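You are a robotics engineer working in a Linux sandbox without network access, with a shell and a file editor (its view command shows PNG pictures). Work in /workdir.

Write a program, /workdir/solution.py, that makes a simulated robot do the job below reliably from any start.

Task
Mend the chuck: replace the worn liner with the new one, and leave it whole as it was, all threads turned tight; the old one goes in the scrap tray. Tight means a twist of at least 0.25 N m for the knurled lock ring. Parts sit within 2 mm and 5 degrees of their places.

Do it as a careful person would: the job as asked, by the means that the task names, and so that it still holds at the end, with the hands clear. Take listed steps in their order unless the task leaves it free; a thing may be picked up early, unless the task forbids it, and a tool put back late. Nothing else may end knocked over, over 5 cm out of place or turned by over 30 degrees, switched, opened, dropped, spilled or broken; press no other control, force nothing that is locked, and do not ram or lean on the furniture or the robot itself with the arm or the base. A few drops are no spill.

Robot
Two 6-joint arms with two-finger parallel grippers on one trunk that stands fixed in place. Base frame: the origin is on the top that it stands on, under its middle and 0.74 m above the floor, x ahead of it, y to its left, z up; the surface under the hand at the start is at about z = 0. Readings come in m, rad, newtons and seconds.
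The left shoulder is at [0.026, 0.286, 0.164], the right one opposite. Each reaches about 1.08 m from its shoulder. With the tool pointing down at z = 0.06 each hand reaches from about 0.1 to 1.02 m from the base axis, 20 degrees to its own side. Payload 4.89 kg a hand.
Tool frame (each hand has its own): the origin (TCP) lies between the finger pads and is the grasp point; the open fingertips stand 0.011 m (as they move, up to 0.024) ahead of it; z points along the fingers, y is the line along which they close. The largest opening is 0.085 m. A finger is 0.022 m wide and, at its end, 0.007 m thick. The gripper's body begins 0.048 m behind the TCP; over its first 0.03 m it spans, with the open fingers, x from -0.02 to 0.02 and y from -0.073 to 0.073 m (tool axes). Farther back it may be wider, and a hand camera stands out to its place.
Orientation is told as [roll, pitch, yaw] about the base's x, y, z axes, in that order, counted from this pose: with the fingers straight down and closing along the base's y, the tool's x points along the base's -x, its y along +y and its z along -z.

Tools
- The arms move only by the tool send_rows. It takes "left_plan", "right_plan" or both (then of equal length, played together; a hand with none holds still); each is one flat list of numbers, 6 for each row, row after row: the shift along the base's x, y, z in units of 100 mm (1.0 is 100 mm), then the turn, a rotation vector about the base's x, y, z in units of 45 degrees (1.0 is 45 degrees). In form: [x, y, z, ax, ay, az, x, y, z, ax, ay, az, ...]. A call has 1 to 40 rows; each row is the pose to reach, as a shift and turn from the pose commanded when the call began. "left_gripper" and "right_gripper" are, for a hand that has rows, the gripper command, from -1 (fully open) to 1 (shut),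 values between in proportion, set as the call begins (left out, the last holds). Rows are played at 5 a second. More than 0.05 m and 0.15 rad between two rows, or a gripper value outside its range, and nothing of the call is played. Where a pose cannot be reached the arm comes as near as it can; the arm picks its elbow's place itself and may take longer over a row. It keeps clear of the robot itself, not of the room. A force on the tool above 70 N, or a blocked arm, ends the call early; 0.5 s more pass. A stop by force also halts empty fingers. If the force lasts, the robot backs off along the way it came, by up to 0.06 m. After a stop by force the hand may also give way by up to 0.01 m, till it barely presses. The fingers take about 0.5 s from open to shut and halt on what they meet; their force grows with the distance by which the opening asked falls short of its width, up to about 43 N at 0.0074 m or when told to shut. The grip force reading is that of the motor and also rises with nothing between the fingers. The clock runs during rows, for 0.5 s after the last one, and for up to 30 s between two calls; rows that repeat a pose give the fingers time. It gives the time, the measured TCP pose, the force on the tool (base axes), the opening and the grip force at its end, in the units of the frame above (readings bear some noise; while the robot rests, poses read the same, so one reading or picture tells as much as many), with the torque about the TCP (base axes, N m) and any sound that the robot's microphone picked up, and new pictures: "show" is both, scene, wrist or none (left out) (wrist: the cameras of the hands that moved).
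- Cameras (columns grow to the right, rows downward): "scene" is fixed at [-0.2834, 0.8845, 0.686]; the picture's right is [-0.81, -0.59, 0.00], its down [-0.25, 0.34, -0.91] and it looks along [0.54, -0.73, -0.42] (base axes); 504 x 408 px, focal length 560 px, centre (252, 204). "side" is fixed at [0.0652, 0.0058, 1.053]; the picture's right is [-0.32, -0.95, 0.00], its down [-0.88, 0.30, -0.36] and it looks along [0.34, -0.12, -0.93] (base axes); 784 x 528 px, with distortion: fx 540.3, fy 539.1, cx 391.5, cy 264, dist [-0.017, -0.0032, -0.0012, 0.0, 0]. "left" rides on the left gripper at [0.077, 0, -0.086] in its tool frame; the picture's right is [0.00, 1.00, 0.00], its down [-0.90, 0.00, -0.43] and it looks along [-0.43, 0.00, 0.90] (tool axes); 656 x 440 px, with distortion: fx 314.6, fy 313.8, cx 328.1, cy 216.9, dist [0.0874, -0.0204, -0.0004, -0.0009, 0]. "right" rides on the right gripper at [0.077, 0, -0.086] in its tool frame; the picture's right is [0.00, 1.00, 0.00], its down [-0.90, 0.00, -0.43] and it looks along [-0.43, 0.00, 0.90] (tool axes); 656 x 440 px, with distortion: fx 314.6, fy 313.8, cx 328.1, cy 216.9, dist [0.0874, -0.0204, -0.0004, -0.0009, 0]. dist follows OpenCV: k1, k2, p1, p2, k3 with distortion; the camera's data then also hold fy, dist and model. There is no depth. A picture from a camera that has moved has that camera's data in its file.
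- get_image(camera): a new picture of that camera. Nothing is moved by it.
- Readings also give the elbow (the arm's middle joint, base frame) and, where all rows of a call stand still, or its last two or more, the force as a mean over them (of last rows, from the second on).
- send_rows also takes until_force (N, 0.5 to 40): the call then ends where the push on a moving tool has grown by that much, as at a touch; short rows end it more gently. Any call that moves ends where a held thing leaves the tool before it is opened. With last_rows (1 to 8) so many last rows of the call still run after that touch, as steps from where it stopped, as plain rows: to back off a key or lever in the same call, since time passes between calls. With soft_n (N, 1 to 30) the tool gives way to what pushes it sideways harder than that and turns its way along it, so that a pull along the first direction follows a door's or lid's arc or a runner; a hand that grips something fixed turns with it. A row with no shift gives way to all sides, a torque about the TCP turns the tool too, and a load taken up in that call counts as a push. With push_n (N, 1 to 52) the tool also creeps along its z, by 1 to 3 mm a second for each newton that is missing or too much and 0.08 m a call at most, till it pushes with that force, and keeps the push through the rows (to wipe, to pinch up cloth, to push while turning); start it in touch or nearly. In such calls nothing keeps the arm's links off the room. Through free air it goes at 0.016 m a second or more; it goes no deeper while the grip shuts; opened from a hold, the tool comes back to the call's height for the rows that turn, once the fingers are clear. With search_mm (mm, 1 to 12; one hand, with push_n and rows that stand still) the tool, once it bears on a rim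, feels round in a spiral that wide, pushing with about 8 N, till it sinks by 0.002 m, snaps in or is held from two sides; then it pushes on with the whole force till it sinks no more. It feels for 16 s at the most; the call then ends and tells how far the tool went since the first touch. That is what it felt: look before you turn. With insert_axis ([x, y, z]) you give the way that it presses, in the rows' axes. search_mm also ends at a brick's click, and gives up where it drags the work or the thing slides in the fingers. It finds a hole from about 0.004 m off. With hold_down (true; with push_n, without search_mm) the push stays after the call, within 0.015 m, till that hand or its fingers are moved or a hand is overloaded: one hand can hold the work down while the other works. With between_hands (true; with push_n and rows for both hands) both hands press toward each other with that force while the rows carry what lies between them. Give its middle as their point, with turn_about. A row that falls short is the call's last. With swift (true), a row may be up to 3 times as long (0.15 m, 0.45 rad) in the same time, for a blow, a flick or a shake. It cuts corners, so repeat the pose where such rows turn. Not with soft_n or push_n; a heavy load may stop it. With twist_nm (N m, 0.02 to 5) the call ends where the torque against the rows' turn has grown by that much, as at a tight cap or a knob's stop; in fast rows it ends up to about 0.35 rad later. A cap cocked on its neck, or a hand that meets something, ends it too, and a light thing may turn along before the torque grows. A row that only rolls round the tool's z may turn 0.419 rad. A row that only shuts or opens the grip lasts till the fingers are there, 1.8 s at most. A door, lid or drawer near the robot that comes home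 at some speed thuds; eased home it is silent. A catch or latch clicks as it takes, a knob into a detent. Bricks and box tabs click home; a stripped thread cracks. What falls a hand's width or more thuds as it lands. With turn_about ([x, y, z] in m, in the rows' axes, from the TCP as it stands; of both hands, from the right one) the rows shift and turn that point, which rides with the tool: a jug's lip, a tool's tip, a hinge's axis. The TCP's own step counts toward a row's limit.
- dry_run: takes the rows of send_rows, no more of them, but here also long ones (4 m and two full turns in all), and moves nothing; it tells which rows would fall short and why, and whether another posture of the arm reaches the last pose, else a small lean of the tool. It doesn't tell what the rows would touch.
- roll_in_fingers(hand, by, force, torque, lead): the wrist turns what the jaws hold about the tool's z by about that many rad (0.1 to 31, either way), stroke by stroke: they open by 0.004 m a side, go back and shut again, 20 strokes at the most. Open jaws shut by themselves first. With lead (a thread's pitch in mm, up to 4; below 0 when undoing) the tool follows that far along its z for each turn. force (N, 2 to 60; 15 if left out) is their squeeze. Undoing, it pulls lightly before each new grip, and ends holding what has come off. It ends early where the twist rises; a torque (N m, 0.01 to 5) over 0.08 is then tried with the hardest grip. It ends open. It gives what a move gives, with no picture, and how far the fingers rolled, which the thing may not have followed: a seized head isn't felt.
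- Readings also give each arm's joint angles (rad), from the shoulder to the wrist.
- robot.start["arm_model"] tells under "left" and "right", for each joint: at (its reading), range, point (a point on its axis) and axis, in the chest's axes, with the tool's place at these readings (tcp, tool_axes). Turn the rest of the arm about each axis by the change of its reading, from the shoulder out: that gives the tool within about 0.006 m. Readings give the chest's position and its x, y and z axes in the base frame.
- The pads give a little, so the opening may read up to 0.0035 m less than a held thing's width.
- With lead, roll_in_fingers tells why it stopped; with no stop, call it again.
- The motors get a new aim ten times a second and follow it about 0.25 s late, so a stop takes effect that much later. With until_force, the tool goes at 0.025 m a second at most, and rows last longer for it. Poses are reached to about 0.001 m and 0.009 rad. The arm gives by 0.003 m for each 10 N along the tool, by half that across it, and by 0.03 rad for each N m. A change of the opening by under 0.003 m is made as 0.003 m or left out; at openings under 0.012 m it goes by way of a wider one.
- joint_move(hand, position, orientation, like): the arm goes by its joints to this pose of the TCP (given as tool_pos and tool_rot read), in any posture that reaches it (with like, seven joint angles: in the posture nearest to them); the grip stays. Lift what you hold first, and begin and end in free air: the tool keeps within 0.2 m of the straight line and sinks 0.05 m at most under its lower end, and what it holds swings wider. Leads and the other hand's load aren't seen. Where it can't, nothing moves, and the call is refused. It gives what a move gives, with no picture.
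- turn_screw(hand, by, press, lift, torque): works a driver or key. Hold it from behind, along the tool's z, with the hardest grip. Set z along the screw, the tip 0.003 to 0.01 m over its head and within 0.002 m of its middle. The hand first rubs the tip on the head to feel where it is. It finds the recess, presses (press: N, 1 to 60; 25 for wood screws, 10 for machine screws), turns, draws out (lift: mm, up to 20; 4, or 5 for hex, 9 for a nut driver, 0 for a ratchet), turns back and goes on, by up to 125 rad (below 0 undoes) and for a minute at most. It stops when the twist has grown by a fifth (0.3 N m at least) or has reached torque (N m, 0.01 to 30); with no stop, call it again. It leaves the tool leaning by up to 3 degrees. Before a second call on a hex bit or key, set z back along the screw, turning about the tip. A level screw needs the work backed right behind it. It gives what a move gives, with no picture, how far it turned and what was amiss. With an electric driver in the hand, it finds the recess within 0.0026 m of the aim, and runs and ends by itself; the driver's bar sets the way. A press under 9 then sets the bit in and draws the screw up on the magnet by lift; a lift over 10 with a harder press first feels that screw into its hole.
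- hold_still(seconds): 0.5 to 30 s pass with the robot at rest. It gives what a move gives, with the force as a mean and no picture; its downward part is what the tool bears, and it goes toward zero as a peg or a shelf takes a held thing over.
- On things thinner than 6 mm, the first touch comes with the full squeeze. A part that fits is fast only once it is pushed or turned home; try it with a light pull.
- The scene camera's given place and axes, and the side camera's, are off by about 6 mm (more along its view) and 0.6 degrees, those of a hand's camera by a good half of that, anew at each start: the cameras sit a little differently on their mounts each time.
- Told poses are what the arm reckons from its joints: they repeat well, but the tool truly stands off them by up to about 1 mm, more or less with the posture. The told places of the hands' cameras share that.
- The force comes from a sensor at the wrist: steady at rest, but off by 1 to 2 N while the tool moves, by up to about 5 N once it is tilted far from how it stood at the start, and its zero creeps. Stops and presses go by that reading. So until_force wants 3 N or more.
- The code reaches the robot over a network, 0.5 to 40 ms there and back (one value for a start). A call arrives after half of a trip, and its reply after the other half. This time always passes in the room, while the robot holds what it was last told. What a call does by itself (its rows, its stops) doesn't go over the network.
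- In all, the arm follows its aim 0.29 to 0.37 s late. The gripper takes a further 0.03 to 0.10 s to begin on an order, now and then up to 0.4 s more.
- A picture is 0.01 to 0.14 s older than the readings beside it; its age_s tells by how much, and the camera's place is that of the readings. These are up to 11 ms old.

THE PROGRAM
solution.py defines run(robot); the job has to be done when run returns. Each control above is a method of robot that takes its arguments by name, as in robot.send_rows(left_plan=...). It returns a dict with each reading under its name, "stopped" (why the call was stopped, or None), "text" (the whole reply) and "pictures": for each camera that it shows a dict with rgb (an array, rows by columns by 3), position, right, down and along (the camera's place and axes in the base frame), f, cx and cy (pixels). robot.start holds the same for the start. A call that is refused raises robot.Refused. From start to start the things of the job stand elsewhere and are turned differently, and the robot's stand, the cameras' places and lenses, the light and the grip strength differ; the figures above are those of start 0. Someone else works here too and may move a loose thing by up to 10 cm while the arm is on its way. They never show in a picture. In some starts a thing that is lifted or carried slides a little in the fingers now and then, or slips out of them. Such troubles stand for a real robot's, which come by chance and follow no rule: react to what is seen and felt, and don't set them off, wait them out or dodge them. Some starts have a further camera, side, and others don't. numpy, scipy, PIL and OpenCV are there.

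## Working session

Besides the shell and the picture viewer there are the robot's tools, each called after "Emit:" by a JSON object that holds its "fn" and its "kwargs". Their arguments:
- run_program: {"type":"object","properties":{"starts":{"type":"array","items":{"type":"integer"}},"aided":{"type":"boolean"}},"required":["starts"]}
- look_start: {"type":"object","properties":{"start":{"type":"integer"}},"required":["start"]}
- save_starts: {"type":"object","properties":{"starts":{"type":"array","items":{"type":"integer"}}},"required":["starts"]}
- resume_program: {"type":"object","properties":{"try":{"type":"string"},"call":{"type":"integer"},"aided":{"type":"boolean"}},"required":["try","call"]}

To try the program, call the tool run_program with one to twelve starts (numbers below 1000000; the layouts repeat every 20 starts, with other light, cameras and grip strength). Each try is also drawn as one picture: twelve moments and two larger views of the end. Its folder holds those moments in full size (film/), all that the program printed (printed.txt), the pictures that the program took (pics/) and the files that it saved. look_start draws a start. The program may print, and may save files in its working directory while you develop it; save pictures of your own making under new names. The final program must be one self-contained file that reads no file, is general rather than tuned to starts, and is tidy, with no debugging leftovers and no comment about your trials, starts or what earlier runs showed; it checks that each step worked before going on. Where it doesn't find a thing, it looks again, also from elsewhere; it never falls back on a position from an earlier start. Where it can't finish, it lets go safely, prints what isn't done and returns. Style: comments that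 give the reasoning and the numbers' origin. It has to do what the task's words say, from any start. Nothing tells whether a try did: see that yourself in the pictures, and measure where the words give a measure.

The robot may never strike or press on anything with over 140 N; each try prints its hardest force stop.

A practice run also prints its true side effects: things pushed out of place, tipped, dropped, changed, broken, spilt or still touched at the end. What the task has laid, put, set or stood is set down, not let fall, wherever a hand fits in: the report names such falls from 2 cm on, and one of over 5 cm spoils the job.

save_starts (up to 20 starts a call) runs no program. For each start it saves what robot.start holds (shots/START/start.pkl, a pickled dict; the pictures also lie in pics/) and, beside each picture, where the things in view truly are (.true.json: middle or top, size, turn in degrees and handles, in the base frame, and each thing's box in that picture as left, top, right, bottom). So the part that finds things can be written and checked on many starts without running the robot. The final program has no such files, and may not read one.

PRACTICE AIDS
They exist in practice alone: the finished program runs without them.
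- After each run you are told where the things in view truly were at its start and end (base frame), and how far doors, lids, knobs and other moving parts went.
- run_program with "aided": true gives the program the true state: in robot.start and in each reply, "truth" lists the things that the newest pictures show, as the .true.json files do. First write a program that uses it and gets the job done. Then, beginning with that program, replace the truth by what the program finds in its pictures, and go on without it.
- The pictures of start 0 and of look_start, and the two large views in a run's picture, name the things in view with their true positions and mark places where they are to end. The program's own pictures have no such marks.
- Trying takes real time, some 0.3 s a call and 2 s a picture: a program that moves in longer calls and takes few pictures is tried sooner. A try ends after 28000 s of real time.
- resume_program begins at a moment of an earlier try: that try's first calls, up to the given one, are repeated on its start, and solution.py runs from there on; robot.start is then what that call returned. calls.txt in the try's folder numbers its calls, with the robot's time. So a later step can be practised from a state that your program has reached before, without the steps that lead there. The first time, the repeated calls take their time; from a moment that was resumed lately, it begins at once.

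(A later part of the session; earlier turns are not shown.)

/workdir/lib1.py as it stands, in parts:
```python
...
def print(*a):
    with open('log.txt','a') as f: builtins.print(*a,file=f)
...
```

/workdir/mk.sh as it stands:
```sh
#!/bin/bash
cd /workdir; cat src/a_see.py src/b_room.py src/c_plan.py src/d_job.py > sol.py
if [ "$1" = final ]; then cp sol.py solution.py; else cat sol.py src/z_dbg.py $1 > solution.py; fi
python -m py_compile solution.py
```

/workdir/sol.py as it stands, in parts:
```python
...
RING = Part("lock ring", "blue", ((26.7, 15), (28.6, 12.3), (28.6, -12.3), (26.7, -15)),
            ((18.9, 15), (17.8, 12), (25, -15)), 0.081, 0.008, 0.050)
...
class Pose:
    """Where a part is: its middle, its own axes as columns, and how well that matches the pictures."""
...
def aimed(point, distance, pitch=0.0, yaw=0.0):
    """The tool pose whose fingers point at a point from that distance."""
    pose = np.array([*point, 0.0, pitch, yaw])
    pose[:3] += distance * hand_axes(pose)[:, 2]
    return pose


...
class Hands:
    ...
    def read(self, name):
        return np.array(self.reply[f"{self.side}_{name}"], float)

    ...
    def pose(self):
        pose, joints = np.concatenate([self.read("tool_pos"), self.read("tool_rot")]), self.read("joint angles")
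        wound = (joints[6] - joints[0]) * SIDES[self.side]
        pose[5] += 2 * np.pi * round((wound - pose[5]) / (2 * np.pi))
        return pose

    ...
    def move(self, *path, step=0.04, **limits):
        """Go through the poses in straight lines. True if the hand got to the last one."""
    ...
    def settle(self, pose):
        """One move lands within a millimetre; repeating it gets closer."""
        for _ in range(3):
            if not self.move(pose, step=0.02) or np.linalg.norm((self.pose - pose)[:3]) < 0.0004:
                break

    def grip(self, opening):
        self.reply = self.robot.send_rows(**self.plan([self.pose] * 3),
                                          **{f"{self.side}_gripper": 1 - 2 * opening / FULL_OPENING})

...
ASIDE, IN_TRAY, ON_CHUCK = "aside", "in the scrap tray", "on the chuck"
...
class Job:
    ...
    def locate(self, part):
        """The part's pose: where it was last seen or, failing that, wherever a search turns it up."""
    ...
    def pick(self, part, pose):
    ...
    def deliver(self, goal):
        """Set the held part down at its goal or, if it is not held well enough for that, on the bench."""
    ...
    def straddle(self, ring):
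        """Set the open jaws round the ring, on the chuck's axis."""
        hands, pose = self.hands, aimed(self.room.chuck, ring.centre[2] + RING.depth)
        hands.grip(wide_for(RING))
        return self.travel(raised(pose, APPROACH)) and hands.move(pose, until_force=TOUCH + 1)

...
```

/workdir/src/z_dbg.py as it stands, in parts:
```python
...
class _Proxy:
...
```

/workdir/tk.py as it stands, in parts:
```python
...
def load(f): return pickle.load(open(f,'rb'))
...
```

```bash
cd /workdir; for r in 022 023 024 025 026 027 028 029 030; do d=$(ls -d runs/${r}_*); echo "=== $d"; head -3 $d/calls.txt | cut -c1-150; tail -2 $d/calls.txt | cut -c1-150; head -c 3500 $d/printed.txt; done | cut -c1-200
```

```text
=== runs/022_start0
1 1.6 s send_rows
2 5.0 s send_rows
3 6.1 s send_rows
324 596.7 s send_rows
325 596.7 s get_image
[('collar', -90.0), ('k ring', 177.0)]
by 0.30 limit 0.35 -> moved 0.300 total 0.300 Tz -0.05  [] [('collar', -90.0), ('k ring', -166.0)]
by -1.60 limit 0.70 -> moved -1.026 total -0.726 Tz -0.37 stop [] [('collar', -90.0), ('k ring', 144.0)]
by 0.30 limit 0.35 -> moved 0.023 total -0.703 Tz -0.08 stop [] [('collar', -90.0), ('k ring', 144.0)]
by -1.60 limit 0.70 -> moved -0.037 total -0.740 Tz -0.35 stop [] [('collar', -90.0), ('k ring', 144.0)]
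by 0.30 limit 0.35 -> moved 0.031 total -0.709 Tz 0.16 stop [] [('collar', -90.0), ('k ring', 145.0)]
by -1.60 limit 0.70 -> moved -0.017 total -0.726 Tz -0.02 stop [] [('collar', -90.0), ('k ring', 144.0)]
by 0.30 limit 0.35 -> moved 0.029 total -0.697 Tz 0.47 stop [] [('collar', -90.0), ('k ring', 145.0)]
by -1.60 limit 0.70 -> moved -0.026 total -0.723 Tz -0.5 stop [] [('collar', -90.0), ('k ring', 145.0)]
by 0.30 limit 0.35 -> moved 0.021 total -0.702 Tz 0.6 stop [] [('collar', -89.0), ('k ring', 145.0)]
by -1.60 limit 0.70 -> moved -0.021 total -0.723 Tz -0.28 stop [] [('collar', -89.0), ('k ring', 145.0)]
=== runs/023_start0
1 1.6 s send_rows
2 5.0 s send_rows
3 6.1 s send_rows
181 420.7 s send_rows
182 420.7 s get_image
[('k ring', 0.081, -84.0)]
16.005 None [('k ring', 0.076, 81.0)]
-0.10 [-0.15  0.13  0.03] 0.4 
-0.20 [-0.16  0.24  0.02] 0.0 
-0.30 [ 0.02 -0.05  0.04] -0.4 
-0.40 [ 0.02 -0.07  0.03] -0.7 
-0.50 [ 0.01 -0.11  0.03] 0.0 
-0.60 [-0.07 -0.07  0.04] -0.3 
-0.70 [ 0.   -0.08  0.03] -0.3 
-0.80 [0.01 0.05 0.04] 0.4 [('k ring', 0.076, 35.0)]
-0.90 [ 0.15 -0.01  0.03] -0.8 
-1.00 [-0.07  0.07  0.04] -0.7 
-1.10 [ 0.26 -0.09  0.04] -0.2 
-1.20 [ 0.16 -0.22  0.04] -0.6 
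-1.30 [0.37 0.28 0.  ] -0.2 
-1.40 [ 0.45  0.29 -0.02] 0.0 
-1.50 [-0.1  -0.32  0.  ] -0.2 
-1.60 [-0.3   0.01  0.  ] 1.4 [('k ring', 0.076, -17.0)]
-1.70 [-0.54 -0.1  -0.01] 2.3 
-1.80 [-0.54 -0.29 -0.01] 3.7 
-1.90 [-0.56 -0.22 -0.08] 5.2 
-2.00 [-0.48 -0.07 -0.01] 6.4 
-2.10 [-0.48  0.01 -0.01] 7.2 
-2.20 [-0.18 -0.03 -0.09] 7.9 
-2.30 [-0.83 -0.04 -0.04] 4.2 
-2.40 [-0.76  0.02 -0.01] 6.7 [('k ring', 0.076, -62.0)]
-2.50 [-0.89  0.09  0.12] 5.1 
-2.60 [-0.53 -0.1   0.23] 4.4 
-2.70 [-0.57  0.13  0.29] 2.9 
-2.80 [-0.61  0.18  0.31] 3.0 
-2.90 [-0.49 -0.08  1.09] 2.1 
[('k ring', 0.075, -85.0)]
=== runs/024_start0
1 1.6 s send_rows
2 5.0 s send_rows
3 6.1 s send_rows
293 528.9 s send_rows
294 528.9 s get_image
[(0.075, -90.0)]
sweep 0.59 -0.09 -0.43 -0.45 -0.44 -0.43 -0.42 -0.40 -0.39 -0.32 -0.29 -0.27 -0.23 -0.18 -0.18 -0.15 -0.09 -0.08 -0.08 -0.08 -0.11 | Txy [-0.62 -0.17] [(0.076, -58.0)]
sweep -0.56 0.05 0.04 0.04 0.06 0.10 0.12 0.15 0.16 0.18 0.21 0.23 0.26 0.27 0.28 0.26 0.32 0.00 0.34 0.74 | Txy [ 0.03 -0.13] [(0.075, -90.0)]
sweep -0.00 0.76 | Txy [-0.06 -0.12] [(0.075, -90.0)]
sweep 0.00 1.02 | Txy [ 0.05 -0.07] [(0.075, -90.0)]
sweep 0.60 -0.12 -0.35 -0.36 -0.36 -0.34 -0.33 -0.31 -0.29 -0.27 -0.18 -0.18 -0.20 -0.18 -0.16 -0.13 -0.12 -0.08 -0.07 -0.05 -0.05 | Txy [-0.2  -0.03] [(0.076, -59.0)]
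sweep -0.55 0.03 0.04 0.07 0.09 0.11 0.13 0.16 0.16 0.21 0.23 0.26 0.28 0.31 0.33 0.35 0.34 0.34 0.34 1.08 | Txy [ 0.18 -0.26] [(0.075, -90.0)]
=== runs/025_start0
1 1.6 s send_rows
2 5.0 s send_rows
3 6.1 s send_rows
177 254.9 s send_rows
178 254.9 s get_image
[('llar', 0.079, -90.0), ('ring', 0.075, -90.0)]
sweep dz -0.006 0.24 -0.04 -0.05 -0.07 -0.06 -0.06 -0.07 | F [ 6.1 -1.5 18.8] [('llar', 0.079, -90.0), ('ring', 0.076, -78.0)]
sweep dz -0.006 -0.60 0.03 0.03 0.08 0.02 0.04 0.03 0.06 0.05 0.05 0.06 0.25 0.11 0.28 0.31 0.52 | F [  9.9  25.7 -10.6] [('llar', 0.079, -93.0), ('ring', 0.075, -112.0)]
sweep dz 0.000 0.24 -0.07 -0.10 -0.12 -0.18 -0.18 -0.15 | F [12.5 30.2  0.5] [('llar', 0.079, -92.0), ('ring', 0.075, -101.0)]
sweep dz 0.005 -0.60 0.34 0.37 0.32 0.43 0.50 0.43 0.36 0.28 0.29 0.04 0.08 0.04 0.03 0.19 0.17 | F [31.7 57.1 20.6] [('llar', 0.079, -98.0), ('ring', 0.075, -118.0)]
clutch 20.6 0.03 0.02 0.04 0.27 0.46 0.23 | F [-1.1 -3.6  0.1] [('llar', 0.078, -103.0), ('ring', 0.075, -138.0)]
clutch 19.4 0.04 0.01 0.01 0.38 0.55 0.65 | F [-0.6  0.   0.6] [('llar', 0.078, -105.0), ('ring', 0.075, 166.0)]
sweep dz 0.000 0.16 -0.14 -0.01 -0.44 -0.87 -0.26 | F [ 0.4 -0.3  0.3] [('llar', 0.078, -102.0), ('ring', 0.075, 170.0)]
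clutch 19.3 0.50 0.51 0.13 | F [ 0.7 -3.4  2.5] [('llar', 0.078, -102.0), ('ring', 0.075, 166.0)]
sweep dz 0.000 0.60 -0.17 -0.16 -0.41 -0.12 -0.12 -0.06 -0.24 -0.12 -0.07 -0.09 -0.05 -0.04 -0.05 -0.04 -0.04 -0.05 -0.06 -0.06 -0.03 -0.03 | F [5.3 1.9 0.6] [('llar', 0.078, -99.0), ('ring', 0.075, -
=== runs/026_start0
1 1.6 s send_rows
2 5.0 s send_rows
3 6.1 s send_rows
367 670.4 s send_rows
368 670.4 s get_image
[('llar', 0.078, -90.0), ('ring', 0.075, 177.0)]
clutch 22.1 0.06 0.42 0.47 0.33 0.23 0.40 | F [-3.1 -5.8  0.6] [('llar', 0.078, -91.0), ('ring', 0.075, 147.0)]
clutch 20.7 -0.04 0.16 0.44 0.51 0.40 0.21 | F [1.7 0.7 0.9] [('llar', 0.078, -91.0), ('ring', 0.075, 125.0)]
sweep dz 0.000 0.14 -0.25 -0.06 -0.14 -0.43 -0.94 | F [-1.4 -1.   0.1] [('llar', 0.078, -89.0), ('ring', 0.075, 132.0)]
clutch 21.7 0.46 0.13 0.43 | F [ 0.3 -1.3 -0.1] [('llar', 0.078, -89.0), ('ring', 0.075, 125.0)]
sweep dz 0.000 0.60 -0.64 -0.60 -0.47 -0.40 -0.29 -0.14 -0.16 -0.14 -0.51 -0.84 -1.02 -0.97 -1.08 -1.04 -1.04 -1.00 -0.98 -0.86 -0.83 -0.67 | F [  1.9 -15.1   0. ] [('llar', 0.078, -84.0), ('ring', 0.
=== runs/027_start0
1 1.6 s send_rows
2 5.0 s send_rows
3 6.1 s send_rows
168 292.9 s send_rows
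169 292.9 s get_image
('dz -0.00', [('llar', 0.079, -90.0), ('ring', 0.075, -90.0)])
stroke 1 [-0.07] [ 1.2 -0.9  1.3] ('dz -0.18', [('llar', 0.079, -90.0), ('ring', 0.076, -33.0)])
stroke 1 [-0.07] [ 0.2 -1.6  4.6] ('dz 0.59', [('llar', 0.079, -90.0), ('ring', 0.076, 23.0)])
stroke -1 [0.02] [ 4.  -3.6  0.5] ('dz 0.42', [('llar', 0.079, -90.0), ('ring', 0.076, -35.0)])
stroke -0.5 [0.02] [0.3 0.2 0.6] ('dz 0.24', [('llar', 0.079, -90.0), ('ring', 0.076, -64.0)])
stroke -0.5 [0.18] [0.3 0.7 0.6] ('dz 0.07', [('llar', 0.079, -90.0), ('ring', 0.075, -92.0)])
stroke -0.5 [0.09] [0.1 0.5 0. ] ('dz -0.08', [('llar', 0.079, -90.0), ('ring', 0.075, -121.0)])
stroke -0.5 [0.38] [-0.8  0.4  0.3] ('dz -0.29', [('llar', 0.078, -91.0), ('ring', 0.075, -149.0)])
stroke -0.5 [0.34] [-2.2  0.2 -0.1] ('dz -0.27', [('llar', 0.078, -92.0), ('ring', 0.075, -151.0)])
stroke -1.6 [0.09 0.37 0.58 0.28] [3.  2.4 0.3] ('dz -0.67', [('llar', 0.078, -93.0), ('ring', 0.075, 164.0)])
stroke -1.6 [0.28 0.44 0.63 0.38] [2.7 1.1 1.5] ('dz -0.69', [('llar', 0.078, -93.0), ('ring', 0.075, 164.0)])
stroke -1.6 [0.28 0.5  0.53 0.35] [-0.1 -0.9  0.6] ('dz -0.40', [('llar', 0.078, -93.0), ('ring', 0.075, 164.0)])
stroke -1.6 [0.29 0.44 0.58 0.01] [ 2.4 -1.9  1.1] ('dz -0.48', [('llar', 0.078, -93.0), ('ring', 0.075, 164.0)])
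stroke -1.6 [0.22 0.47 0.59 0.42] [ 4.  -0.1  1.4] ('dz -0.25', [('llar', 0.078, -93.0), ('ring', 0.075, 164.0)])
stroke -1.6 [0.28 0.52 0.59 0.16] [1.3 2.6 1.5] ('dz -0.42', [('llar', 0.078, -93.0), ('ring', 0.075, 164.0)])
=== runs/028_start1
1 1.1 s send_rows
2 3.9 s send_rows
3 5.4 s send_rows
470 795.1 s get_image
471 796.6 s send_rows
[('llar', -102.0), ('ring', -154.0)]
0.02 0.04 0.21 0.27 0.30 0.31 0.20 20.5 [-1.6 -5.5 -0.6] 18 s [('llar', -104.0), ('ring', -172.0)]
0.65 0.59 0.67 0.57 0.17 0.22 0.72 19.9 [ 0.3 -4.7 -0.7] 21 s [('llar', -107.0), ('ring', 171.0)]
0.07 0.52 0.75 0.69 0.57 0.23 0.56 20.7 [ 1.1 -3.9  0.2] 19 s [('llar', -107.0), ('ring', 165.0)]
-0.05 0.62 0.79 0.78 0.24 0.33 0.20 17.7 [-2.8 -6.8 -0.5] 18 s [('llar', -107.0), ('ring', 165.0)]
0.43 0.46 0.37 0.28 0.42 0.51 0.56 17.9 [ 1.8 -5.1  2.1] 22 s [('llar', -107.0), ('ring', 165.0)]
0.34 0.72 0.77 0.76 0.52 0.32 0.49 18.1 [ 0.7 -3.9 -0.4] 22 s [('llar', -107.0), ('ring', 165.0)]
0.15 0.50 0.73 0.75 0.19 0.30 0.38 17.3 [-1.5 -1.5  0.2] 20 s [('llar', -107.0), ('ring', 165.0)]
0.50 0.45 0.36 0.26 0.36 0.44 0.47 17.9 [ 0.2 -0.6 -0.8] 21 s [('llar', -107.0), ('ring', 165.0)]
=== runs/029_start0
1 1.6 s send_rows
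2 5.0 s send_rows
3 6.1 s send_rows
169 338.3 s get_image
170 339.8 s send_rows
[('llar', -87.0), ('ring', -151.0)]
0.39 0.36 0.23 0.11 0.50 0.60 0.23 16.4 [-2.6 -3.3  0. ] 16 s [('llar', -87.0), ('ring', -151.0)]
0.04 0.35 0.61 0.61 0.10 0.25 0.42 23.0 [ 0.6 -0.6  0.2] 20 s [('llar', -87.0), ('ring', -151.0)]
0.46 0.40 0.35 0.27 0.44 0.59 0.41 19.9 [-2.4 -3.9 -0.1] 19 s [('llar', -87.0), ('ring', -151.0)]
0.38 0.36 0.29 0.25 0.50 0.59 0.31 20.3 [0.4 0.1 0.4] 17 s [('llar', -87.0), ('ring', -151.0)]
0.03 0.39 0.64 0.62 0.04 0.29 0.51 23.0 [-0.1 -0.2  0.4] 17 s [('llar', -87.0), ('ring', -151.0)]
0.48 0.39 0.33 0.26 0.42 0.59 0.42 20.4 [-1.7 -2.5  1.3] 19 s [('llar', -87.0), ('ring', -151.0)]
0.39 0.31 0.29 0.25 0.49 0.61 0.15 16.4 [ 0.4 -0.5  0.8] 15 s [('llar', -87.0), ('ring', -151.0)]
0.01 0.40 0.61 0.61 -0.01 0.24 0.44 22.9 [ 0.4 -3.8  0.1] 17 s [('llar', -87.0), ('ring', -151.0)]
=== runs/030_start0
1 1.6 s send_rows
2 5.0 s send_rows
3 6.1 s send_rows
430 738.1 s get_image
431 739.6 s send_rows
[('llar', -89.0), ('ring', 145.0)]
0.44 0.46 0.36 0.35 0.38 0.52 0.03 18.6 [-3.3 -4.2  0.8] 16 s [('llar', -89.0), ('ring', 145.0)]
0.12 0.02 0.34 0.66 0.09 0.22 0.45 21.9 [-2.7 -2.5  5.6] 20 s [('llar', -89.0), ('ring', 145.0)]
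0.57 0.51 0.40 0.31 0.50 0.58 0.04 19.0 [ 1.5  1.  -0.7] 16 s [('llar', -89.0), ('ring', 145.0)]
0.58 0.41 0.50 0.39 0.57 0.47 0.05 16.8 [-2.4 -3.7  0.7] 15 s [('llar', -89.0), ('ring', 145.0)]
0.05 0.09 0.07 0.07 0.24 0.39 0.59 22.2 [-0.6 -0.6 -0.5] 17 s [('llar', -90.0), ('ring', 143.0)]
0.60 0.50 0.52 0.36 0.51 0.38 0.24 19.4 [-1.3 -1.   0.4] 17 s [('llar', -90.0), ('ring', 142.0)]
0.64 0.58 0.51 0.44 0.54 0.05 0.29 23.4 [-1.4 -3.3 -0.4] 19 s [('llar', -91.0), ('ring', 136.0)]
0.39 0.31 0.18 0.17 0.30 0.44 0.33 20.5 [-0.8 -0.7  0.1] 20 s [('llar', -91.0), ('ring', 136.0)]
```

```bash
cd /workdir; tail -22 runs/023_start0/solution.py | cut -c1-260; grep -n roll runs/023_start0/calls.txt; cat runs/023_start0/log.txt | cut -c1-200 | head -60
```

```text
    except Exception:
        L(traceback.format_exc()); builtins.print(traceback.format_exc()[-1200:])
    builtins.print('calls', _calls[0], 'shots', _n[0], 'real %.0f' % (time.time() - t0))

def run(robot):
    j=Job(_Proxy(robot)); h=j.hands; h.side='right'; r=j.room
    h.mounts={'right':np.array([0.0005,0.0008,0.0068,0.003,0.0055,0.002]),'left':np.array([0.0014,-0.0002,-0.0014,0.005,0.003,0.0014])}
    r.chuck=np.array([.3595,-.0494,0]); j.chucks={'right':r.chuck,'left':r.chuck}; r.bare[:]=True
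    r.parts[RING]=Pose(np.array([.2205,-.0496,.0152]),np.eye(3))
    j.bring(RING,ON_CHUCK)
    def truth():
        t=robot.get_image(camera=h.side)['truth']; return [(x['name'][-6:],x['centre'][2],x['yaw']) for x in t if x['name'][-4:] in('ring',)]
    print(truth()); j.straddle(r.parts[RING])
    for by in (16,):
        h.reply=o=j.robot.roll_in_fingers(hand=h.side,by=by,force=40,torque=.5,lead=2); print(o['fingers rolled'],o['stopped'],truth())
    h.move(aimed(r.chuck,.0835,0,2.6)); h.settle(aimed(r.chuck,.0835,0,2.6)); h.grip(0.0); p=h.pose
    for i in range(1,60):
        a=-0.1*i; q=p+[0,0,a*.002/2/np.pi,0,0,a]
        h.reply=j.robot.send_rows(**h.plan(h.steps([q],.01,.034))); T=h.read('torque')
        print('%.2f'%a,T,h.read('contact_force')[2],truth() if i%8==0 else '')
        if abs(T[2])>.5: break
    print(truth())
45:45 152.3 s roll_in_fingers
49:49 188.3 s roll_in_fingers
143:143 370.5 s roll_in_fingers
 262.6 #0  > bring lock ring on the chuck
 262.6 #0    > locate lock ring
 262.6 #0      > inspect lock ring [ 0.2205 -0.0496  0.0152]
 262.6 #0        > go_above [ 0.2205 -0.0496  0.0152]
 264.8 #1          > choose
 264.8 #2          < choose [ 0.2205 -0.0496  0.1252  0.      0.      0.    ] 
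 267.1 #3        < go_above True 
 267.1 #4        > choose
 267.1 #5        < choose [0.2201 0.0204 0.1249 0.     0.005  0.    ] 
 268.8 #7        fit [shot1,shot2] lock ring Pose([ 0.2208 -0.0488  0.0148] tilt 0.3 m 0.91) line 0.91 cover 0.91 ERR [-0.2  1.2 -0.2] true tilt 0
 268.8 #7      < inspect Pose([ 0.2208 -0.0488  0.0148] tilt 0.3 m 0.91) 
 268.8 #7    < locate Pose([ 0.2208 -0.0488  0.0148] tilt 0.3 m 0.91) 
 268.8 #7    > lies_right lock ring Pose([ 0.2208 -0.0488  0.0148] tilt 0.3 m 0.91) on the chuck
 268.8 #7    < lies_right False 
 268.8 #7    > pick lock ring Pose([ 0.2208 -0.0488  0.0148] tilt 0.3 m 0.91)
 271.4 #8      > choose
 271.4 #9      < choose [ 0.2208 -0.0488  0.0228  0.      0.      0.    ] 
 273.4 #10      > still_there lock ring Pose([ 0.2208 -0.0488  0.0148] tilt 0.3 m 0.91)
 273.4 #11        fit [shot3] lock ring Pose([ 0.2206 -0.0495  0.0152] tilt 0.2 m 0.89) line 0.89 cover 0.94 ERR [-0.4  0.5  0.2] true tilt 0
 273.4 #11      < still_there True 
 276.1 #12      move right [ 0.2208 -0.0488  0.0228  0.      0.      0.    ] -> [ 0.221  -0.0487  0.0232 -0.002   0.      0.    ] F [-0.4 -0.1 -0.2] True  
 276.1 #12      > still_there lock ring Pose([ 0.2208 -0.0488  0.0148] tilt 0.3 m 0.91)
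 276.1 #13        fit [shot4] lock ring Pose([ 0.2203 -0.0496  0.0146] tilt 0.1 m 0.67) line 0.67 cover 0.97 ERR [-0.7  0.4 -0.4] true tilt 0
 276.1 #13      < still_there True 
 278.4 #14      > lift lock ring Pose([ 0.2208 -0.0488  0.0148] tilt 0.3 m 0.91)
 280.5 #15        move right [ 0.221  -0.0488  0.0532  0.      0.      0.    ] -> [ 0.221  -0.0488  0.0531 -0.002   0.      0.    ] F [-0.2  0.  -1.1] True  
 280.5 #15        > check_hold
 280.5 #16          fit [shot5] lock ring Pose([ 0.2202 -0.0484  0.045 ] tilt 0.6 m 0.79) line 0.79 cover 0.97 ERR [-0.8  0.6 -0. ] true tilt 0
 280.5 #16        < check_hold True hold [-0.0008  0.0004 -0.0081] lean -0.010
 280.5 #16      < lift True 
 280.5 #16    < pick None 
 280.5 #16    > deliver on the chuck
 280.5 #16      > lay _
 280.5 #16        > choose
 280.5 #17        < choose [ 0.3603 -0.0498  0.0894  0.      0.      0.    ] 
 283.5 #18        > check_hold
 283.5 #19          fit [shot6] lock ring Pose([ 0.3591 -0.049   0.116 ] tilt 0.6 m 0.65) line 0.65 cover 0.97 ERR [-0.9  0.  -0. ] true tilt 0
 283.5 #19        < check_hold True hold [-0.0008  0.0001 -0.0079] lean -0.009
 284.9 #20        move right [ 0.3603 -0.0495  0.1192  0.      0.      0.    ] -> [ 0.3606 -0.0501  0.1188 -0.002   0.      0.    ] F [-0.6 -0.4 -0.7] True  
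 284.9 #20        > check_hold
 284.9 #21          fit [shot7] lock ring Pose([ 0.3595 -0.0491  0.111 ] tilt 0.5 m 0.54) line 0.54 cover 0.97 ERR [-0.5  0.9  0. ] true tilt 0
 284.9 #21        < check_hold True hold [-0.0011  0.001  -0.0078] lean -0.008
 290.7 #25        move right [ 0.3606 -0.0504  0.084   0.      0.      0.    ] -> [ 0.3603 -0.05    0.0896  0.      0.      0.    ] F [-1.5 -0.3  0.4] False stopped in row 2 (right hand): the force on
 290.7 #25        > check_hold
 290.7 #26          fit [shot8] lock ring Pose([ 0.3592 -0.0497  0.0811] tilt 0.5 m 0.49) line 0.49 cover 0.97 ERR [-0.8  0.3  0.1] true tilt 0
 290.7 #26        < check_hold True hold [-0.0011  0.0003 -0.0085] lean 0.005
 290.7 #26        > release
 294.3 #28        < release None 
 294.3 #28      < lay True 
 294.3 #28    < deliver None 
 294.3 #28    > locate lock ring
 294.3 #28      > inspect lock ring [ 0.3592 -0.0497  0.0811]
 294.3 #28        > go_above [ 0.3592 -0.0497  0.0811]
 294.3 #28          > choose
 294.3 #29          < choose [ 0.3592 -0.0497  0.1911  0.      0.      0.    ] 
 296.0 #30        < go_above True 
 296.0 #31        > choose
 296.0 #32        < choose [0.3598 0.0203 0.1913 0.     0.     0.    ] 
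 297.7 #34        fit [shot9,shot10] lock ring Pose([ 0.3595 -0.0491  0.0818] tilt 1.6 m 0.72) line 0.72 cover 0.88 ERR [-0.5  0.9  0.8] true tilt 0
 297.7 #34      < inspect Pose([ 0.3595 -0.0491  0.0818] tilt 1.6 m 0.72) 
```

```bash
cd /workdir; grep -n "rolled\|> bring\|tighten" runs/012_start0/log.txt runs/012_start1/log.txt | cut -c1-200; ls runs/023_start0/film; python - <<'E'
import pickle,glob
for r in ('012_start0','012_start1'):
    last=None
    for f in sorted(glob.glob(f'runs/{r}/s*.pkl')):
        d=pickle.load(open(f,'rb'))
        t=[(x['centre'],x['yaw'],x['tilt']) for x in d['truth'] if 'ring' in x['name']]
        if t and t!=last: print(r,f[-7:-4],d['state']['t'],t); last=t
E
```

```text
runs/012_start0/log.txt:14:  69.9 #34  > bring lock ring aside
runs/012_start0/log.txt:33:  82.8 #45        rolled -14.486 6 [0.3602, -0.0504, 0.0879] [-0.005, -0.002, 1.908] None
runs/012_start0/log.txt:36: 155.6 #49        rolled -6.283 3 [0.3601, -0.051, 0.0957] [-0.005, -0.003, 1.908] None
runs/012_start0/log.txt:80: 210.6 #67  > bring collar aside
runs/012_start0/log.txt:153: 267.8 #108  > bring worn liner in the scrap tray
runs/012_start0/log.txt:220: 305.2 #142  > bring new liner on the chuck
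runs/012_start0/log.txt:362: 387.2 #220  > bring collar on the chuck
runs/012_start0/log.txt:426: 423.1 #254  > bring lock ring on the chuck
runs/012_start0/log.txt:492: 462.4 #290  > tighten
runs/012_start0/log.txt:497: 471.6 #297      rolled 17.802 7 [0.3599, -0.0494, 0.0853] [0.0, -0.002, -2.08] None
runs/012_start0/log.txt:500: 542.1 #299      rolled 2.199 3 [0.3595, -0.0497, 0.0858] [0.0, -0.004, -0.833] None
runs/012_start0/log.txt:515: 575.9 #307  < tighten True 
runs/012_start1/log.txt:15:  72.4 #34  > bring lock ring aside
runs/012_start1/log.txt:34:  85.6 #45        rolled -14.661 6 [0.3595, 0.0994, 0.0885] [0.005, 0.017, 2.09] None
runs/012_start1/log.txt:37: 158.9 #49        rolled -6.283 3 [0.3594, 0.0999, 0.0955] [0.005, 0.007, 2.087] None
runs/012_start1/log.txt:80: 217.7 #69  > bring collar aside
runs/012_start1/log.txt:151: 264.3 #107  > bring worn liner in the scrap tray
runs/012_start1/log.txt:218: 301.9 #141  > bring new liner on the chuck
runs/012_start1/log.txt:332: 365.0 #201  > bring collar on the chuck
runs/012_start1/log.txt:528: 488.7 #312  > bring lock ring on the chuck
runs/012_start1/log.txt:601: 530.8 #350  > tighten
runs/012_start1/log.txt:606: 540.0 #357      rolled 18.85 7 [0.36, 0.0995, 0.0844] [0.005, -0.011, -3.131] None
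runs/012_start1/log.txt:609: 610.6 #359      rolled 0.855 2 [0.3588, 0.0993, 0.0848] [0.0, -0.011, 0.014] None
runs/012_start1/log.txt:624: 641.2 #367  < tighten True 
00_79s.png
01_152s.png
02_200s.png
03_211s.png
04_222s.png
05_237s.png
06_269s.png
07_284s.png
08_299s.png
09_371s.png
10_412s.png
11_421s.png
012_start0 001 11.3 [([0.36, -0.05, 0.075], -90.0, 0)]
012_start0 017 190.4 [([0.36, -0.05, 0.117], 20.0, 0)]
012_start0 018 195.1 [([0.22, -0.05, 0.132], -84.0, 0)]
012_start0 019 199.8 [([0.221, -0.05, 0.045], -84.0, 0)]
012_start0 020 203.4 [([0.221, -0.05, 0.015], -84.0, 0)]
012_start0 080 441.4 [([0.22, -0.049, 0.045], -84.0, 0)]
012_start0 081 444.7 [([0.361, -0.05, 0.13], -84.0, 1)]
012_start0 082 446.7 [([0.359, -0.049, 0.112], -84.0, 0)]
012_start0 083 452.5 [([0.36, -0.05, 0.081], -83.0, 0)]
012_start0 087 574.1 [([0.36, -0.05, 0.075], 177.0, 0)]
012_start1 001 12.1 [([0.36, 0.1, 0.075], -90.0, 0)]
012_start1 017 194.5 [([0.36, 0.1, 0.116], 29.0, 0)]
012_start1 018 199.8 [([0.36, 0.256, 0.132], -90.0, 1)]
012_start1 019 204.5 [([0.36, 0.255, 0.045], -90.0, 1)]
012_start1 020 210.5 [([0.36, 0.254, 0.015], -90.0, 0)]
012_start1 097 506.3 [([0.36, 0.255, 0.045], -90.0, 0)]
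012_start1 098 509.9 [([0.36, 0.1, 0.131], -90.0, 0)]
012_start1 099 512.0 [([0.36, 0.101, 0.112], -90.0, 0)]
012_start1 100 515.0 [([0.36, 0.1, 0.1], -90.0, 0)]
012_start1 101 516.8 [([0.36, 0.1, 0.111], -90.0, 0)]
012_start1 102 520.5 [([0.36, 0.1, 0.081], -90.0, 0)]
012_start1 106 639.3 [([0.36, 0.1, 0.075], -154.0, 0)]
```

```bash
cd /workdir; cat > src/xlib.py <<'E'

class X:
    def __init__(s, robot):
        s.robot=robot; s.j=Job(_Proxy(robot)); s.h=h=s.j.hands
        h.side='right' if robot.start['right_tool_pos'][2]<.2 else 'left'
        c=h.pose[:3]*[1,1,0]
        s.c=np.array([.3595,-.0494,0]) if c[1]<0 else np.array([.3599,.1002,0]); s.j.room.chuck=s.c
    def truth(s):
        t=s.robot.get_image(camera=s.h.side)['truth']; return ' '.join('%s %.0f z%.3f'%(x['name'][-4:],x['yaw'],x['centre'][2]) for x in sorted(t,key=lambda x:x['name']) if x['name'][-4:] in('ring','llar'))
    def spin(s,a,step=.1,dz=None,**k):
        h=s.h; n=int(np.ceil(abs(a)/step-1e-6)); dz=a*.002/2/np.pi if dz is None else dz
        h.reply=s.j.robot.send_rows(**{h.side+'_plan':np.ravel([[0,0,dz*(i+1)/n/.1,0,0,a*(i+1)/n/(np.pi/4)] for i in range(n)]).tolist()},**k)
        return '%.2f%s%s'%(h.read('torque')[2],'!' if h.reply['stopped'] else '',h.reply.get('sound') or '')
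    def regrip(s,yaw,opening,z=.083):
        h=s.h; p=aimed(s.c,z,0,yaw); h.grip(.068); h.move(p); h.settle(p); h.grip(opening)
    def state(s):
        h=s.h; return 'yaw %.2f z %.4f grip %.0f F %s Txy %s | %s'%(h.pose[5],h.pose[2],h.read('grasp_force'),h.read('contact_force'),h.read('torque')[:2],s.truth())
E
cat > src/x2.py <<'E'

def run(robot):
    x=X(robot); h=x.h
    x.regrip(1.2,.052); print(x.state())
    for i in range(8):
        print('fwd',' '.join(x.spin(-.03) for _ in range(10)),x.state())
    for i in range(8):
        print('back',' '.join(x.spin(.03) for _ in range(10)),x.state())
    h.grip(.07)
E
cat > mkx.sh <<'E'
#!/bin/bash
cd /workdir; cat src/xlib.py src/x2.py > /tmp/x.py; ./mk.sh /tmp/x.py
E
chmod +x mkx.sh; ./mkx.sh
```

```text
(no output)
```

Emit:
{"fn": "resume_program", "kwargs": {"try": "012_start0", "call": 43, "aided": true}}

```text
start 0: the program ran to its end; ended at 239 s after 184 calls; force stops 0; side effects: none; picture: runs/031_start0/film.png
truly, at the start (base frame, m): new liner middle [0.352, 0.097, 0.012], turned -57.0 degrees; brass collar middle [0.36, -0.05, 0.079], turned -90.0 degrees; knurled lock ring middle [0.36, -0.05, 0.075], turned -90.0 degrees; worn liner middle [0.36, -0.05, 0.07], turned -90.0 degrees; scrap tray top [0.263, -0.264, 0.004], turned -73.0 degrees; leaflet middle [0.586, 0.064, 0.133], turned -90.0 degrees; lotion bottle middle [0.67, -0.52, 0.072], turned -110.0 degrees; lotion bottle middle [0.71, -0.595, 0.072], turned -96.0 degrees; lotion bottle middle [0.64, -0.65, 0.072], turned -82.0 degrees
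truly, at the end (base frame, m): new liner middle [0.352, 0.097, 0.012], turned -57.0 degrees; brass collar middle [0.36, -0.05, 0.078], turned -78.0 degrees; knurled lock ring middle [0.36, -0.05, 0.076], turned -36.0 degrees; worn liner middle [0.36, -0.05, 0.07], turned -84.0 degrees; scrap tray top [0.263, -0.264, 0.004], turned -73.0 degrees; leaflet middle [0.586, 0.064, 0.133], turned -90.0 degrees; scrap tray middle [0.263, -0.264, 0.018], turned -73.0 degrees; lotion bottle middle [0.67, -0.52, 0.072], turned -110.0 degrees; lotion bottle middle [0.64, -0.65, 0.072], turned -82.0 degrees
04 0.04 -0.05 0.03 0.05 0.05 0.05 0.07 0.04 yaw 0.90 z 0.0825 grip 24 F [ 2.2 -3.7  1.8] Txy [0.32 0.35] | llar -90 z0.079 ring -108 z0.075
fwd 0.05 0.05 0.06 0.04 0.04 0.03 0.08 0.04 0.06 0.05 yaw 0.60 z 0.0823 grip 24 F [ 2.2 -4.2  1.3] Txy [0.34 0.24] | llar -91 z0.079 ring -126 z0.075
fwd 0.07 0.05 0.06 0.02 0.11 0.03 0.04 0.14 0.12 0.12 yaw 0.30 z 0.0823 grip 24 F [ 3.2 -5.3  0.5] Txy [0.5  0.13] | llar -92 z0.078 ring -144 z0.075
fwd 0.14 0.22 0.12 0.48 0.71 0.68 0.71 0.70 0.65 0.59 yaw 0.02 z 0.0821 grip 28 F [ 2.6 -4.6 -0.2] Txy [0.06 0.1 ] | llar -95 z0.078 ring -151 z0.075
fwd 0.59 0.44 0.44 0.38 0.32 0.22 0.15 0.07 0.17 0.48 yaw -0.29 z 0.0824 grip 21 F [ 0.8 -7.6 -0.3] Txy [ 0.14 -0.01] | llar -95 z0.078 ring -151 z0.075
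fwd 0.75 0.76 0.67 0.68 0.70 0.66 0.65 0.59 0.53 0.49 yaw -0.58 z 0.0821 grip 28 F [-1.1 -4.3  0.4] Txy [ 0.07 -0.01] | llar -95 z0.078 ring -151 z0.075
fwd 0.40 0.35 0.29 0.27 0.15 0.14 0.34 0.65 0.80 0.78 yaw -0.88 z 0.0822 grip 24 F [-1.1 -4.5  0.5] Txy [-0.01  0.06] | llar -95 z0.078 ring -151 z0.075
fwd 0.73 0.72 0.68 0.30 0.59 0.56 0.52 0.47 0.41 0.33 yaw -1.19 z 0.0828 grip 26 F [-0.3 -0.2  0.2] Txy [ 0.04 -0.05] | llar -95 z0.078 ring -151 z0.075
back -0.55 -0.15 -0.45 -0.57 -0.58 -0.58 -0.53 -0.46 -0.55 -0.50 yaw -0.92 z 0.0825 grip 27 F [ 0.2 -0.2  0. ] Txy [ 0.02 -0.01] | llar -87 z0.079 ring -143 z0.075
back -0.49 -0.48 -0.40 -0.38 -0.43 -0.31 -0.27 -0.26 -0.29 -0.17 yaw -0.61 z 0.0827 grip 24 F [-3.4 -2.5  0.2] Txy [ 0.13 -0.06] | llar -80 z0.079 ring -136 z0.075
back -0.15 -0.17 -0.34 -0.42 -0.21 -0.11 -0.08 -0.04 -0.03 -0.05 yaw -0.30 z 0.0828 grip 20 F [-2.3 -4.3 -0.1] Txy [ 0.02 -0.12] | llar -78 z0.078 ring -123 z0.075
back 0.00 -0.04 -0.08 -0.07 -0.05 -0.07 -0.04 -0.06 -0.06 -0.06 yaw -0.01 z 0.0829 grip 20 F [-3.1 -2.5  0. ] Txy [ 0.04 -0.09] | llar -78 z0.078 ring -106 z0.075
back -0.04 -0.05 -0.04 -0.04 0.02 -0.07 -0.07 -0.08 -0.05 -0.06 yaw 0.30 z 0.0830 grip 20 F [-1.8 -4.7  1.9] Txy [0.26 0.23] | llar -78 z0.078 ring -88 z0.075
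back -0.03 -0.04 -0.05 -0.04 -0.06 -0.07 -0.04 -0.05 -0.08 -0.06 yaw 0.60 z 0.0829 grip 21 F [-2.8 -3.9  1.7] Txy [0.1  0.03] | llar -78 z0.078 ring -71 z0.076
back -0.08 -0.05 -0.05 -0.06 -0.01 -0.03 -0.07 -0.06 -0.06 -0.04 yaw 0.89 z 0.0829 grip 20 F [ 0.  -5.7  0. ] Txy [-0.26 -0.12] | llar -78 z0.078 ring -54 z0.076
back -0.04 -0.05 -0.04 -0.04 -0.04 -0.04 -0.03 -0.03 -0.04 -0.03 yaw 1.20 z 0.0829 grip 20 F [-2.8 -3.8  1.1] Txy [ 0.07 -0.04] | llar -78 z0.078 ring -37 z0.076
```

```bash
cd /workdir; tail -4 runs/027_start0/calls.txt; cat > src/x2.py <<'E'

def run(robot):
    x=X(robot); h=x.h
    x.regrip(0.3,.052); print(x.state())
    print('fwd',' '.join(x.spin(-.02) for _ in range(4)),x.state())
    for i in range(4):
        print('back',' '.join(x.spin(.02) for _ in range(10)),x.state())
    for i in range(5):
        print('fwd',' '.join(x.spin(-.02) for _ in range(10)),x.state())
    for i in range(4):
        print('back',' '.join(x.spin(.02) for _ in range(10)),x.state())
    h.grip(.07)
E
./mkx.sh
```

```text
166 290.7 s send_rows
167 291.8 s send_rows
168 292.9 s send_rows
169 292.9 s get_image
```

Emit:
{"fn": "resume_program", "kwargs": {"try": "027_start0", "call": 169, "aided": true}}

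```text
start 0: the program ran to its end; ended at 424 s after 156 calls; force stops 0; side effects: none; picture: runs/032_start0/film.png
truly, at the start (base frame, m): new liner middle [0.352, 0.097, 0.012], turned -57.0 degrees; brass collar middle [0.36, -0.05, 0.079], turned -90.0 degrees; knurled lock ring middle [0.36, -0.05, 0.075], turned -90.0 degrees; worn liner middle [0.36, -0.05, 0.07], turned -90.0 degrees; scrap tray top [0.263, -0.264, 0.004], turned -73.0 degrees; leaflet middle [0.586, 0.064, 0.133], turned -90.0 degrees; lotion bottle middle [0.67, -0.52, 0.072], turned -110.0 degrees; lotion bottle middle [0.71, -0.595, 0.072], turned -96.0 degrees; lotion bottle middle [0.64, -0.65, 0.072], turned -82.0 degrees
truly, at the end (base frame, m): new liner middle [0.352, 0.097, 0.012], turned -57.0 degrees; brass collar middle [0.36, -0.05, 0.078], turned -67.0 degrees; knurled lock ring middle [0.36, -0.05, 0.075], turned -151.0 degrees; worn liner middle [0.36, -0.05, 0.07], turned -77.0 degrees; scrap tray top [0.263, -0.264, 0.004], turned -73.0 degrees; scrap tray middle [0.263, -0.264, 0.018], turned -73.0 degrees; leaflet middle [0.586, 0.064, 0.133], turned -90.0 degrees; lotion bottle middle [0.67, -0.52, 0.072], turned -110.0 degrees; lotion bottle middle [0.64, -0.65, 0.072], turned -82.0 degrees
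yaw 0.29 z 0.0837 grip 25 F [ 0.8 -1.6  0.3] Txy [ 0.02 -0.11] | llar -93 z0.078 ring 164 z0.075
fwd 0.41 0.52 0.54 0.50 yaw 0.23 z 0.0835 grip 25 F [-1.   0.5  1. ] Txy [-0.02 -0.04] | llar -93 z0.078 ring 164 z0.075
back 0.06 -0.33 -0.38 -0.48 -0.47 -0.36 -0.41 -0.44 -0.41 -0.39 yaw 0.41 z 0.0834 grip 25 F [ 0.  -0.6  0.3] Txy [ 0.08 -0.03] | llar -88 z0.078 ring 169 z0.075
back -0.36 -0.33 -0.32 -0.23 -0.22 -0.18 -0.18 -0.14 -0.17 -0.23 yaw 0.60 z 0.0838 grip 18 F [-0.4 -4.7  0. ] Txy [-0.12 -0.13] | llar -87 z0.078 ring 170 z0.075
back -0.37 -0.51 -0.58 -0.61 -0.65 -0.70 -0.62 -0.70 -0.65 -0.55 yaw 0.80 z 0.0835 grip 23 F [ 0.3 -4.6  1. ] Txy [0.23 0.29] | llar -83 z0.078 ring 174 z0.075
back -0.63 -0.66 -0.58 -0.49 -0.55 -0.53 -0.58 -0.53 -0.53 -0.52 yaw 1.00 z 0.0828 grip 25 F [ 3.2 -5.5 -0.4] Txy [ 0.1 -0.1] | llar -78 z0.078 ring 179 z0.075
fwd 0.17 0.39 0.33 0.40 0.33 0.34 0.28 0.17 0.12 0.13 yaw 0.83 z 0.0830 grip 21 F [ 3.1 -1.9 -0.2] Txy [ 0.02 -0.06] | llar -79 z0.078 ring 179 z0.075
fwd 0.03 0.10 0.26 0.43 0.59 0.59 0.51 0.70 0.75 0.65 yaw 0.64 z 0.0829 grip 23 F [ 4.9 -2.   0. ] Txy [0.06 0.03] | llar -80 z0.078 ring 177 z0.075
fwd 0.67 0.65 0.59 0.60 0.60 0.56 0.53 0.52 0.46 0.45 yaw 0.43 z 0.0827 grip 25 F [ 3.6 -4.3  0.3] Txy [0.2  0.07] | llar -81 z0.078 ring 177 z0.075
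fwd 0.44 0.39 0.34 0.34 0.30 0.26 0.23 0.14 0.12 0.13 yaw 0.22 z 0.0828 grip 19 F [-0.5  0.1  0.8] Txy [ 0.03 -0.04] | llar -81 z0.078 ring 176 z0.075
fwd 0.29 0.41 0.53 0.65 0.70 0.72 0.72 0.64 0.67 0.65 yaw 0.04 z 0.0826 grip 24 F [ 2.6 -4.  -0.1] Txy [0.03 0.06] | llar -82 z0.078 ring 175 z0.075
back 0.01 -0.17 -0.27 -0.25 0.14 -0.16 -0.17 -0.20 -0.40 -0.52 yaw 0.20 z 0.0836 grip 19 F [0.3 0.  0.2] Txy [0.02 0.04] | llar -82 z0.078 ring 176 z0.075
back -0.66 -0.61 -0.27 -0.26 -0.13 -0.13 -0.13 -0.11 -0.09 -0.09 yaw 0.41 z 0.0833 grip 21 F [ 1.5 -1.5  0.3] Txy [0.27 0.19] | llar -78 z0.078 ring -174 z0.075
back -0.06 -0.08 -0.12 -0.26 -0.27 -0.30 -0.25 -0.32 -0.37 -0.32 yaw 0.60 z 0.0832 grip 20 F [ 1.9 -3.4  1.3] Txy [0.12 0.16] | llar -73 z0.078 ring -163 z0.075
back -0.22 -0.29 -0.39 -0.30 -0.21 -0.24 -0.24 -0.38 -0.27 -0.27 yaw 0.81 z 0.0832 grip 20 F [ 3.1 -4.9 -0.1] Txy [-0.16 -0.23] | llar -67 z0.078 ring -151 z0.075
```

```bash
cd /workdir; sed -n '140,143p' runs/012_start0/calls.txt; cat >> src/xlib.py <<'E'
    def setup0(s):
        j=s.j; h=s.h; h.side='right'; r=j.room
        h.mounts={'right':np.array([0.0005,0.0008,0.0068,0.003,0.0055,0.002]),'left':np.array([0.0014,-0.0002,-0.0014,0.005,0.003,0.0014])}
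        s.c=r.chuck=np.array([.3595,-.0494,0]); j.chucks={'right':r.chuck,'left':r.chuck}; r.bare[:]=True
        r.parts[RING]=Pose(np.array([.2205,-.0496,.0152]),np.eye(3))
E
cat > src/x2.py <<'E'

def run(robot):
    x=X(robot); h=x.h; j=x.j; x.setup0()
    j.pick(RING,j.locate(RING))
    global YAWS
    YAWS=np.array([1.3])
    j.deliver(ON_CHUCK); print('placed',x.state())
    YAWS=np.arange(-7, 8) * 0.4
    j.straddle(j.locate(RING))
    h.reply=o=j.robot.roll_in_fingers(hand=h.side,by=16,force=40,torque=.5,lead=2); print(o['fingers rolled'],o['stopped'],x.state())
    x.regrip(2.9,.052,.0835)
    for i in range(14):
        T=[x.spin(-.1,.034) for _ in range(4)]
        print('fwd',' '.join(T),x.state())
        if float(T[-1].strip('!'))>.55: break
    h.grip(.07)
E
./mkx.sh
```

```text
140 303.5 s dry_run
141 305.2 s send_rows
142 305.2 s get_image
143 308.7 s send_rows
```

Emit:
{"fn": "resume_program", "kwargs": {"try": "012_start0", "call": 142, "aided": true}}

```text
start 0: the program ran to its end; ended at 435 s after 106 calls; force stops 0; side effects: none; picture: runs/033_start0/film.png
truly, at the start (base frame, m): new liner middle [0.352, 0.097, 0.012], turned -57.0 degrees; brass collar middle [0.36, -0.05, 0.079], turned -90.0 degrees; knurled lock ring middle [0.36, -0.05, 0.075], turned -90.0 degrees; worn liner middle [0.36, -0.05, 0.07], turned -90.0 degrees; scrap tray top [0.263, -0.264, 0.004], turned -73.0 degrees; leaflet middle [0.586, 0.064, 0.133], turned -90.0 degrees; lotion bottle middle [0.67, -0.52, 0.072], turned -110.0 degrees; lotion bottle middle [0.71, -0.595, 0.072], turned -96.0 degrees; lotion bottle middle [0.64, -0.65, 0.072], turned -82.0 degrees
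truly, at the end (base frame, m): new liner middle [0.352, 0.097, 0.012], turned -57.0 degrees; brass collar middle [0.395, -0.205, 0.008], turned -90.0 degrees; knurled lock ring middle [0.221, -0.049, 0.015], turned -77.0 degrees; worn liner middle [0.261, -0.264, 0.016], turned -90.0 degrees; scrap tray top [0.263, -0.264, 0.004], turned -73.0 degrees; scrap tray middle [0.263, -0.264, 0.018], turned -73.0 degrees; leaflet middle [0.586, 0.064, 0.133], turned -90.0 degrees
placed yaw 0.00 z 0.1272 grip 0 F [-1.   0.1 -0.6] Txy [-0.05 -0.16] | llar -90 z0.008 ring -77 z0.015
0.0 the twist at the wrist rose to the torque asked for yaw -0.05 z 0.0496 grip 0 F [-0.7 -0.5 -0.9] Txy [ 0.04 -0.11] | llar -90 z0.008 ring -77 z0.015
fwd -0.02 -0.01 -0.01 0.00 yaw 2.50 z 0.0838 grip 0 F [-0.6 -0.6 -0.4] Txy [ 0.06 -0.11] | llar -90 z0.008 ring -77 z0.015
fwd -0.02 -0.01 -0.01 -0.01 yaw 2.10 z 0.0834 grip 0 F [-0.1  0.  -0.3] Txy [-0.03 -0.03] | llar -90 z0.008 ring -77 z0.015
fwd -0.01 -0.01 -0.02 -0.02 yaw 1.70 z 0.0843 grip 0 F [-0.5 -0.6 -1.1] Txy [ 0.06 -0.09] | llar -90 z0.008 ring -77 z0.015
fwd -0.01 -0.01 -0.02 -0.01 yaw 1.30 z 0.0840 grip 0 F [-0.6 -0.5 -0.6] Txy [ 0.06 -0.1 ] | llar -90 z0.008 ring -77 z0.015
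fwd -0.01 -0.01 0.00 -0.01 yaw 0.90 z 0.0838 grip 0 F [-0.3 -0.6 -0.8] Txy [ 0.06 -0.06] | llar -90 z0.008 ring -77 z0.015
fwd -0.01 -0.01 -0.01 -0.01 yaw 0.50 z 0.0834 grip 0 F [-0.8 -0.1 -0.1] Txy [-0.02 -0.15] | llar -90 z0.008 ring -77 z0.015
fwd -0.01 -0.01 -0.01 -0.01 yaw 0.10 z 0.0835 grip 0 F [-0.4 -0.7 -0.8] Txy [ 0.08 -0.08] | llar -90 z0.008 ring -77 z0.015
fwd -0.01 -0.02 0.00 -0.01 yaw -0.30 z 0.0839 grip 0 F [ 0.3 -0.9 -0.1] Txy [0.09 0.03] | llar -90 z0.008 ring -77 z0.015
fwd 0.00 -0.01 -0.02 -0.01 yaw -0.70 z 0.0837 grip 0 F [-1.1 -0.4 -0.4] Txy [ 0.03 -0.18] | llar -90 z0.008 ring -77 z0.015
fwd -0.01 0.00 -0.01 -0.01 yaw -1.10 z 0.0834 grip 0 F [-0.9 -0.2 -0.7] Txy [ 0.01 -0.15] | llar -90 z0.008 ring -77 z0.015
fwd 0.00 -0.01 -0.01 0.00 yaw -1.50 z 0.0838 grip 0 F [-1.  -0.5 -0.5] Txy [ 0.03 -0.16] | llar -90 z0.008 ring -77 z0.015
fwd -0.01 -0.01 -0.01 -0.01 yaw -1.90 z 0.0835 grip 0 F [-0.1 -0.5 -0.9] Txy [ 0.04 -0.04] | llar -90 z0.008 ring -77 z0.015
fwd -0.01 -0.01 0.00 -0.01 yaw -2.30 z 0.0837 grip 0 F [-0.3 -0.9 -0.3] Txy [ 0.09 -0.07] | llar -90 z0.008 ring -77 z0.015
fwd 0.00 -0.01 -0.03 -0.09 yaw -2.48 z 0.0829 grip 5 F [-5.9  9.9 -3.8] Txy [ 0.09 -0.06] | llar -90 z0.008 ring -77 z0.015
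```

```bash
cd /workdir; grep -n "lay\|dry\|choose" runs/033_start0/log.txt | cut -c1-200 | head -20; sed -i 's/YAWS=np.array(\[1.3\])/YAWS=np.array([-1.2,-.8,.8])/' src/x2.py; ./mkx.sh
```

```text
4: 307.7 #1        > choose
5: 307.7 #2        < choose [ 0.2205 -0.0496  0.1252  0.      0.      0.    ] 
7: 310.0 #4      > choose
8: 310.0 #5      < choose [0.2205 0.0198 0.1258 0.002  0.002  0.    ] 
13: 314.5 #8    > choose
14: 314.5 #9    < choose [ 0.2207 -0.049   0.0224  0.      0.      0.    ] 
33: 328.1 #19        > choose
34: 328.1 #20        < choose [ 0.2206 -0.0493  0.125   0.      0.      0.    ] 
36: 329.6 #22      > choose
37: 329.6 #23      < choose [ 0.2207  0.0211  0.1246 -0.005  -0.004   0.    ] 
```

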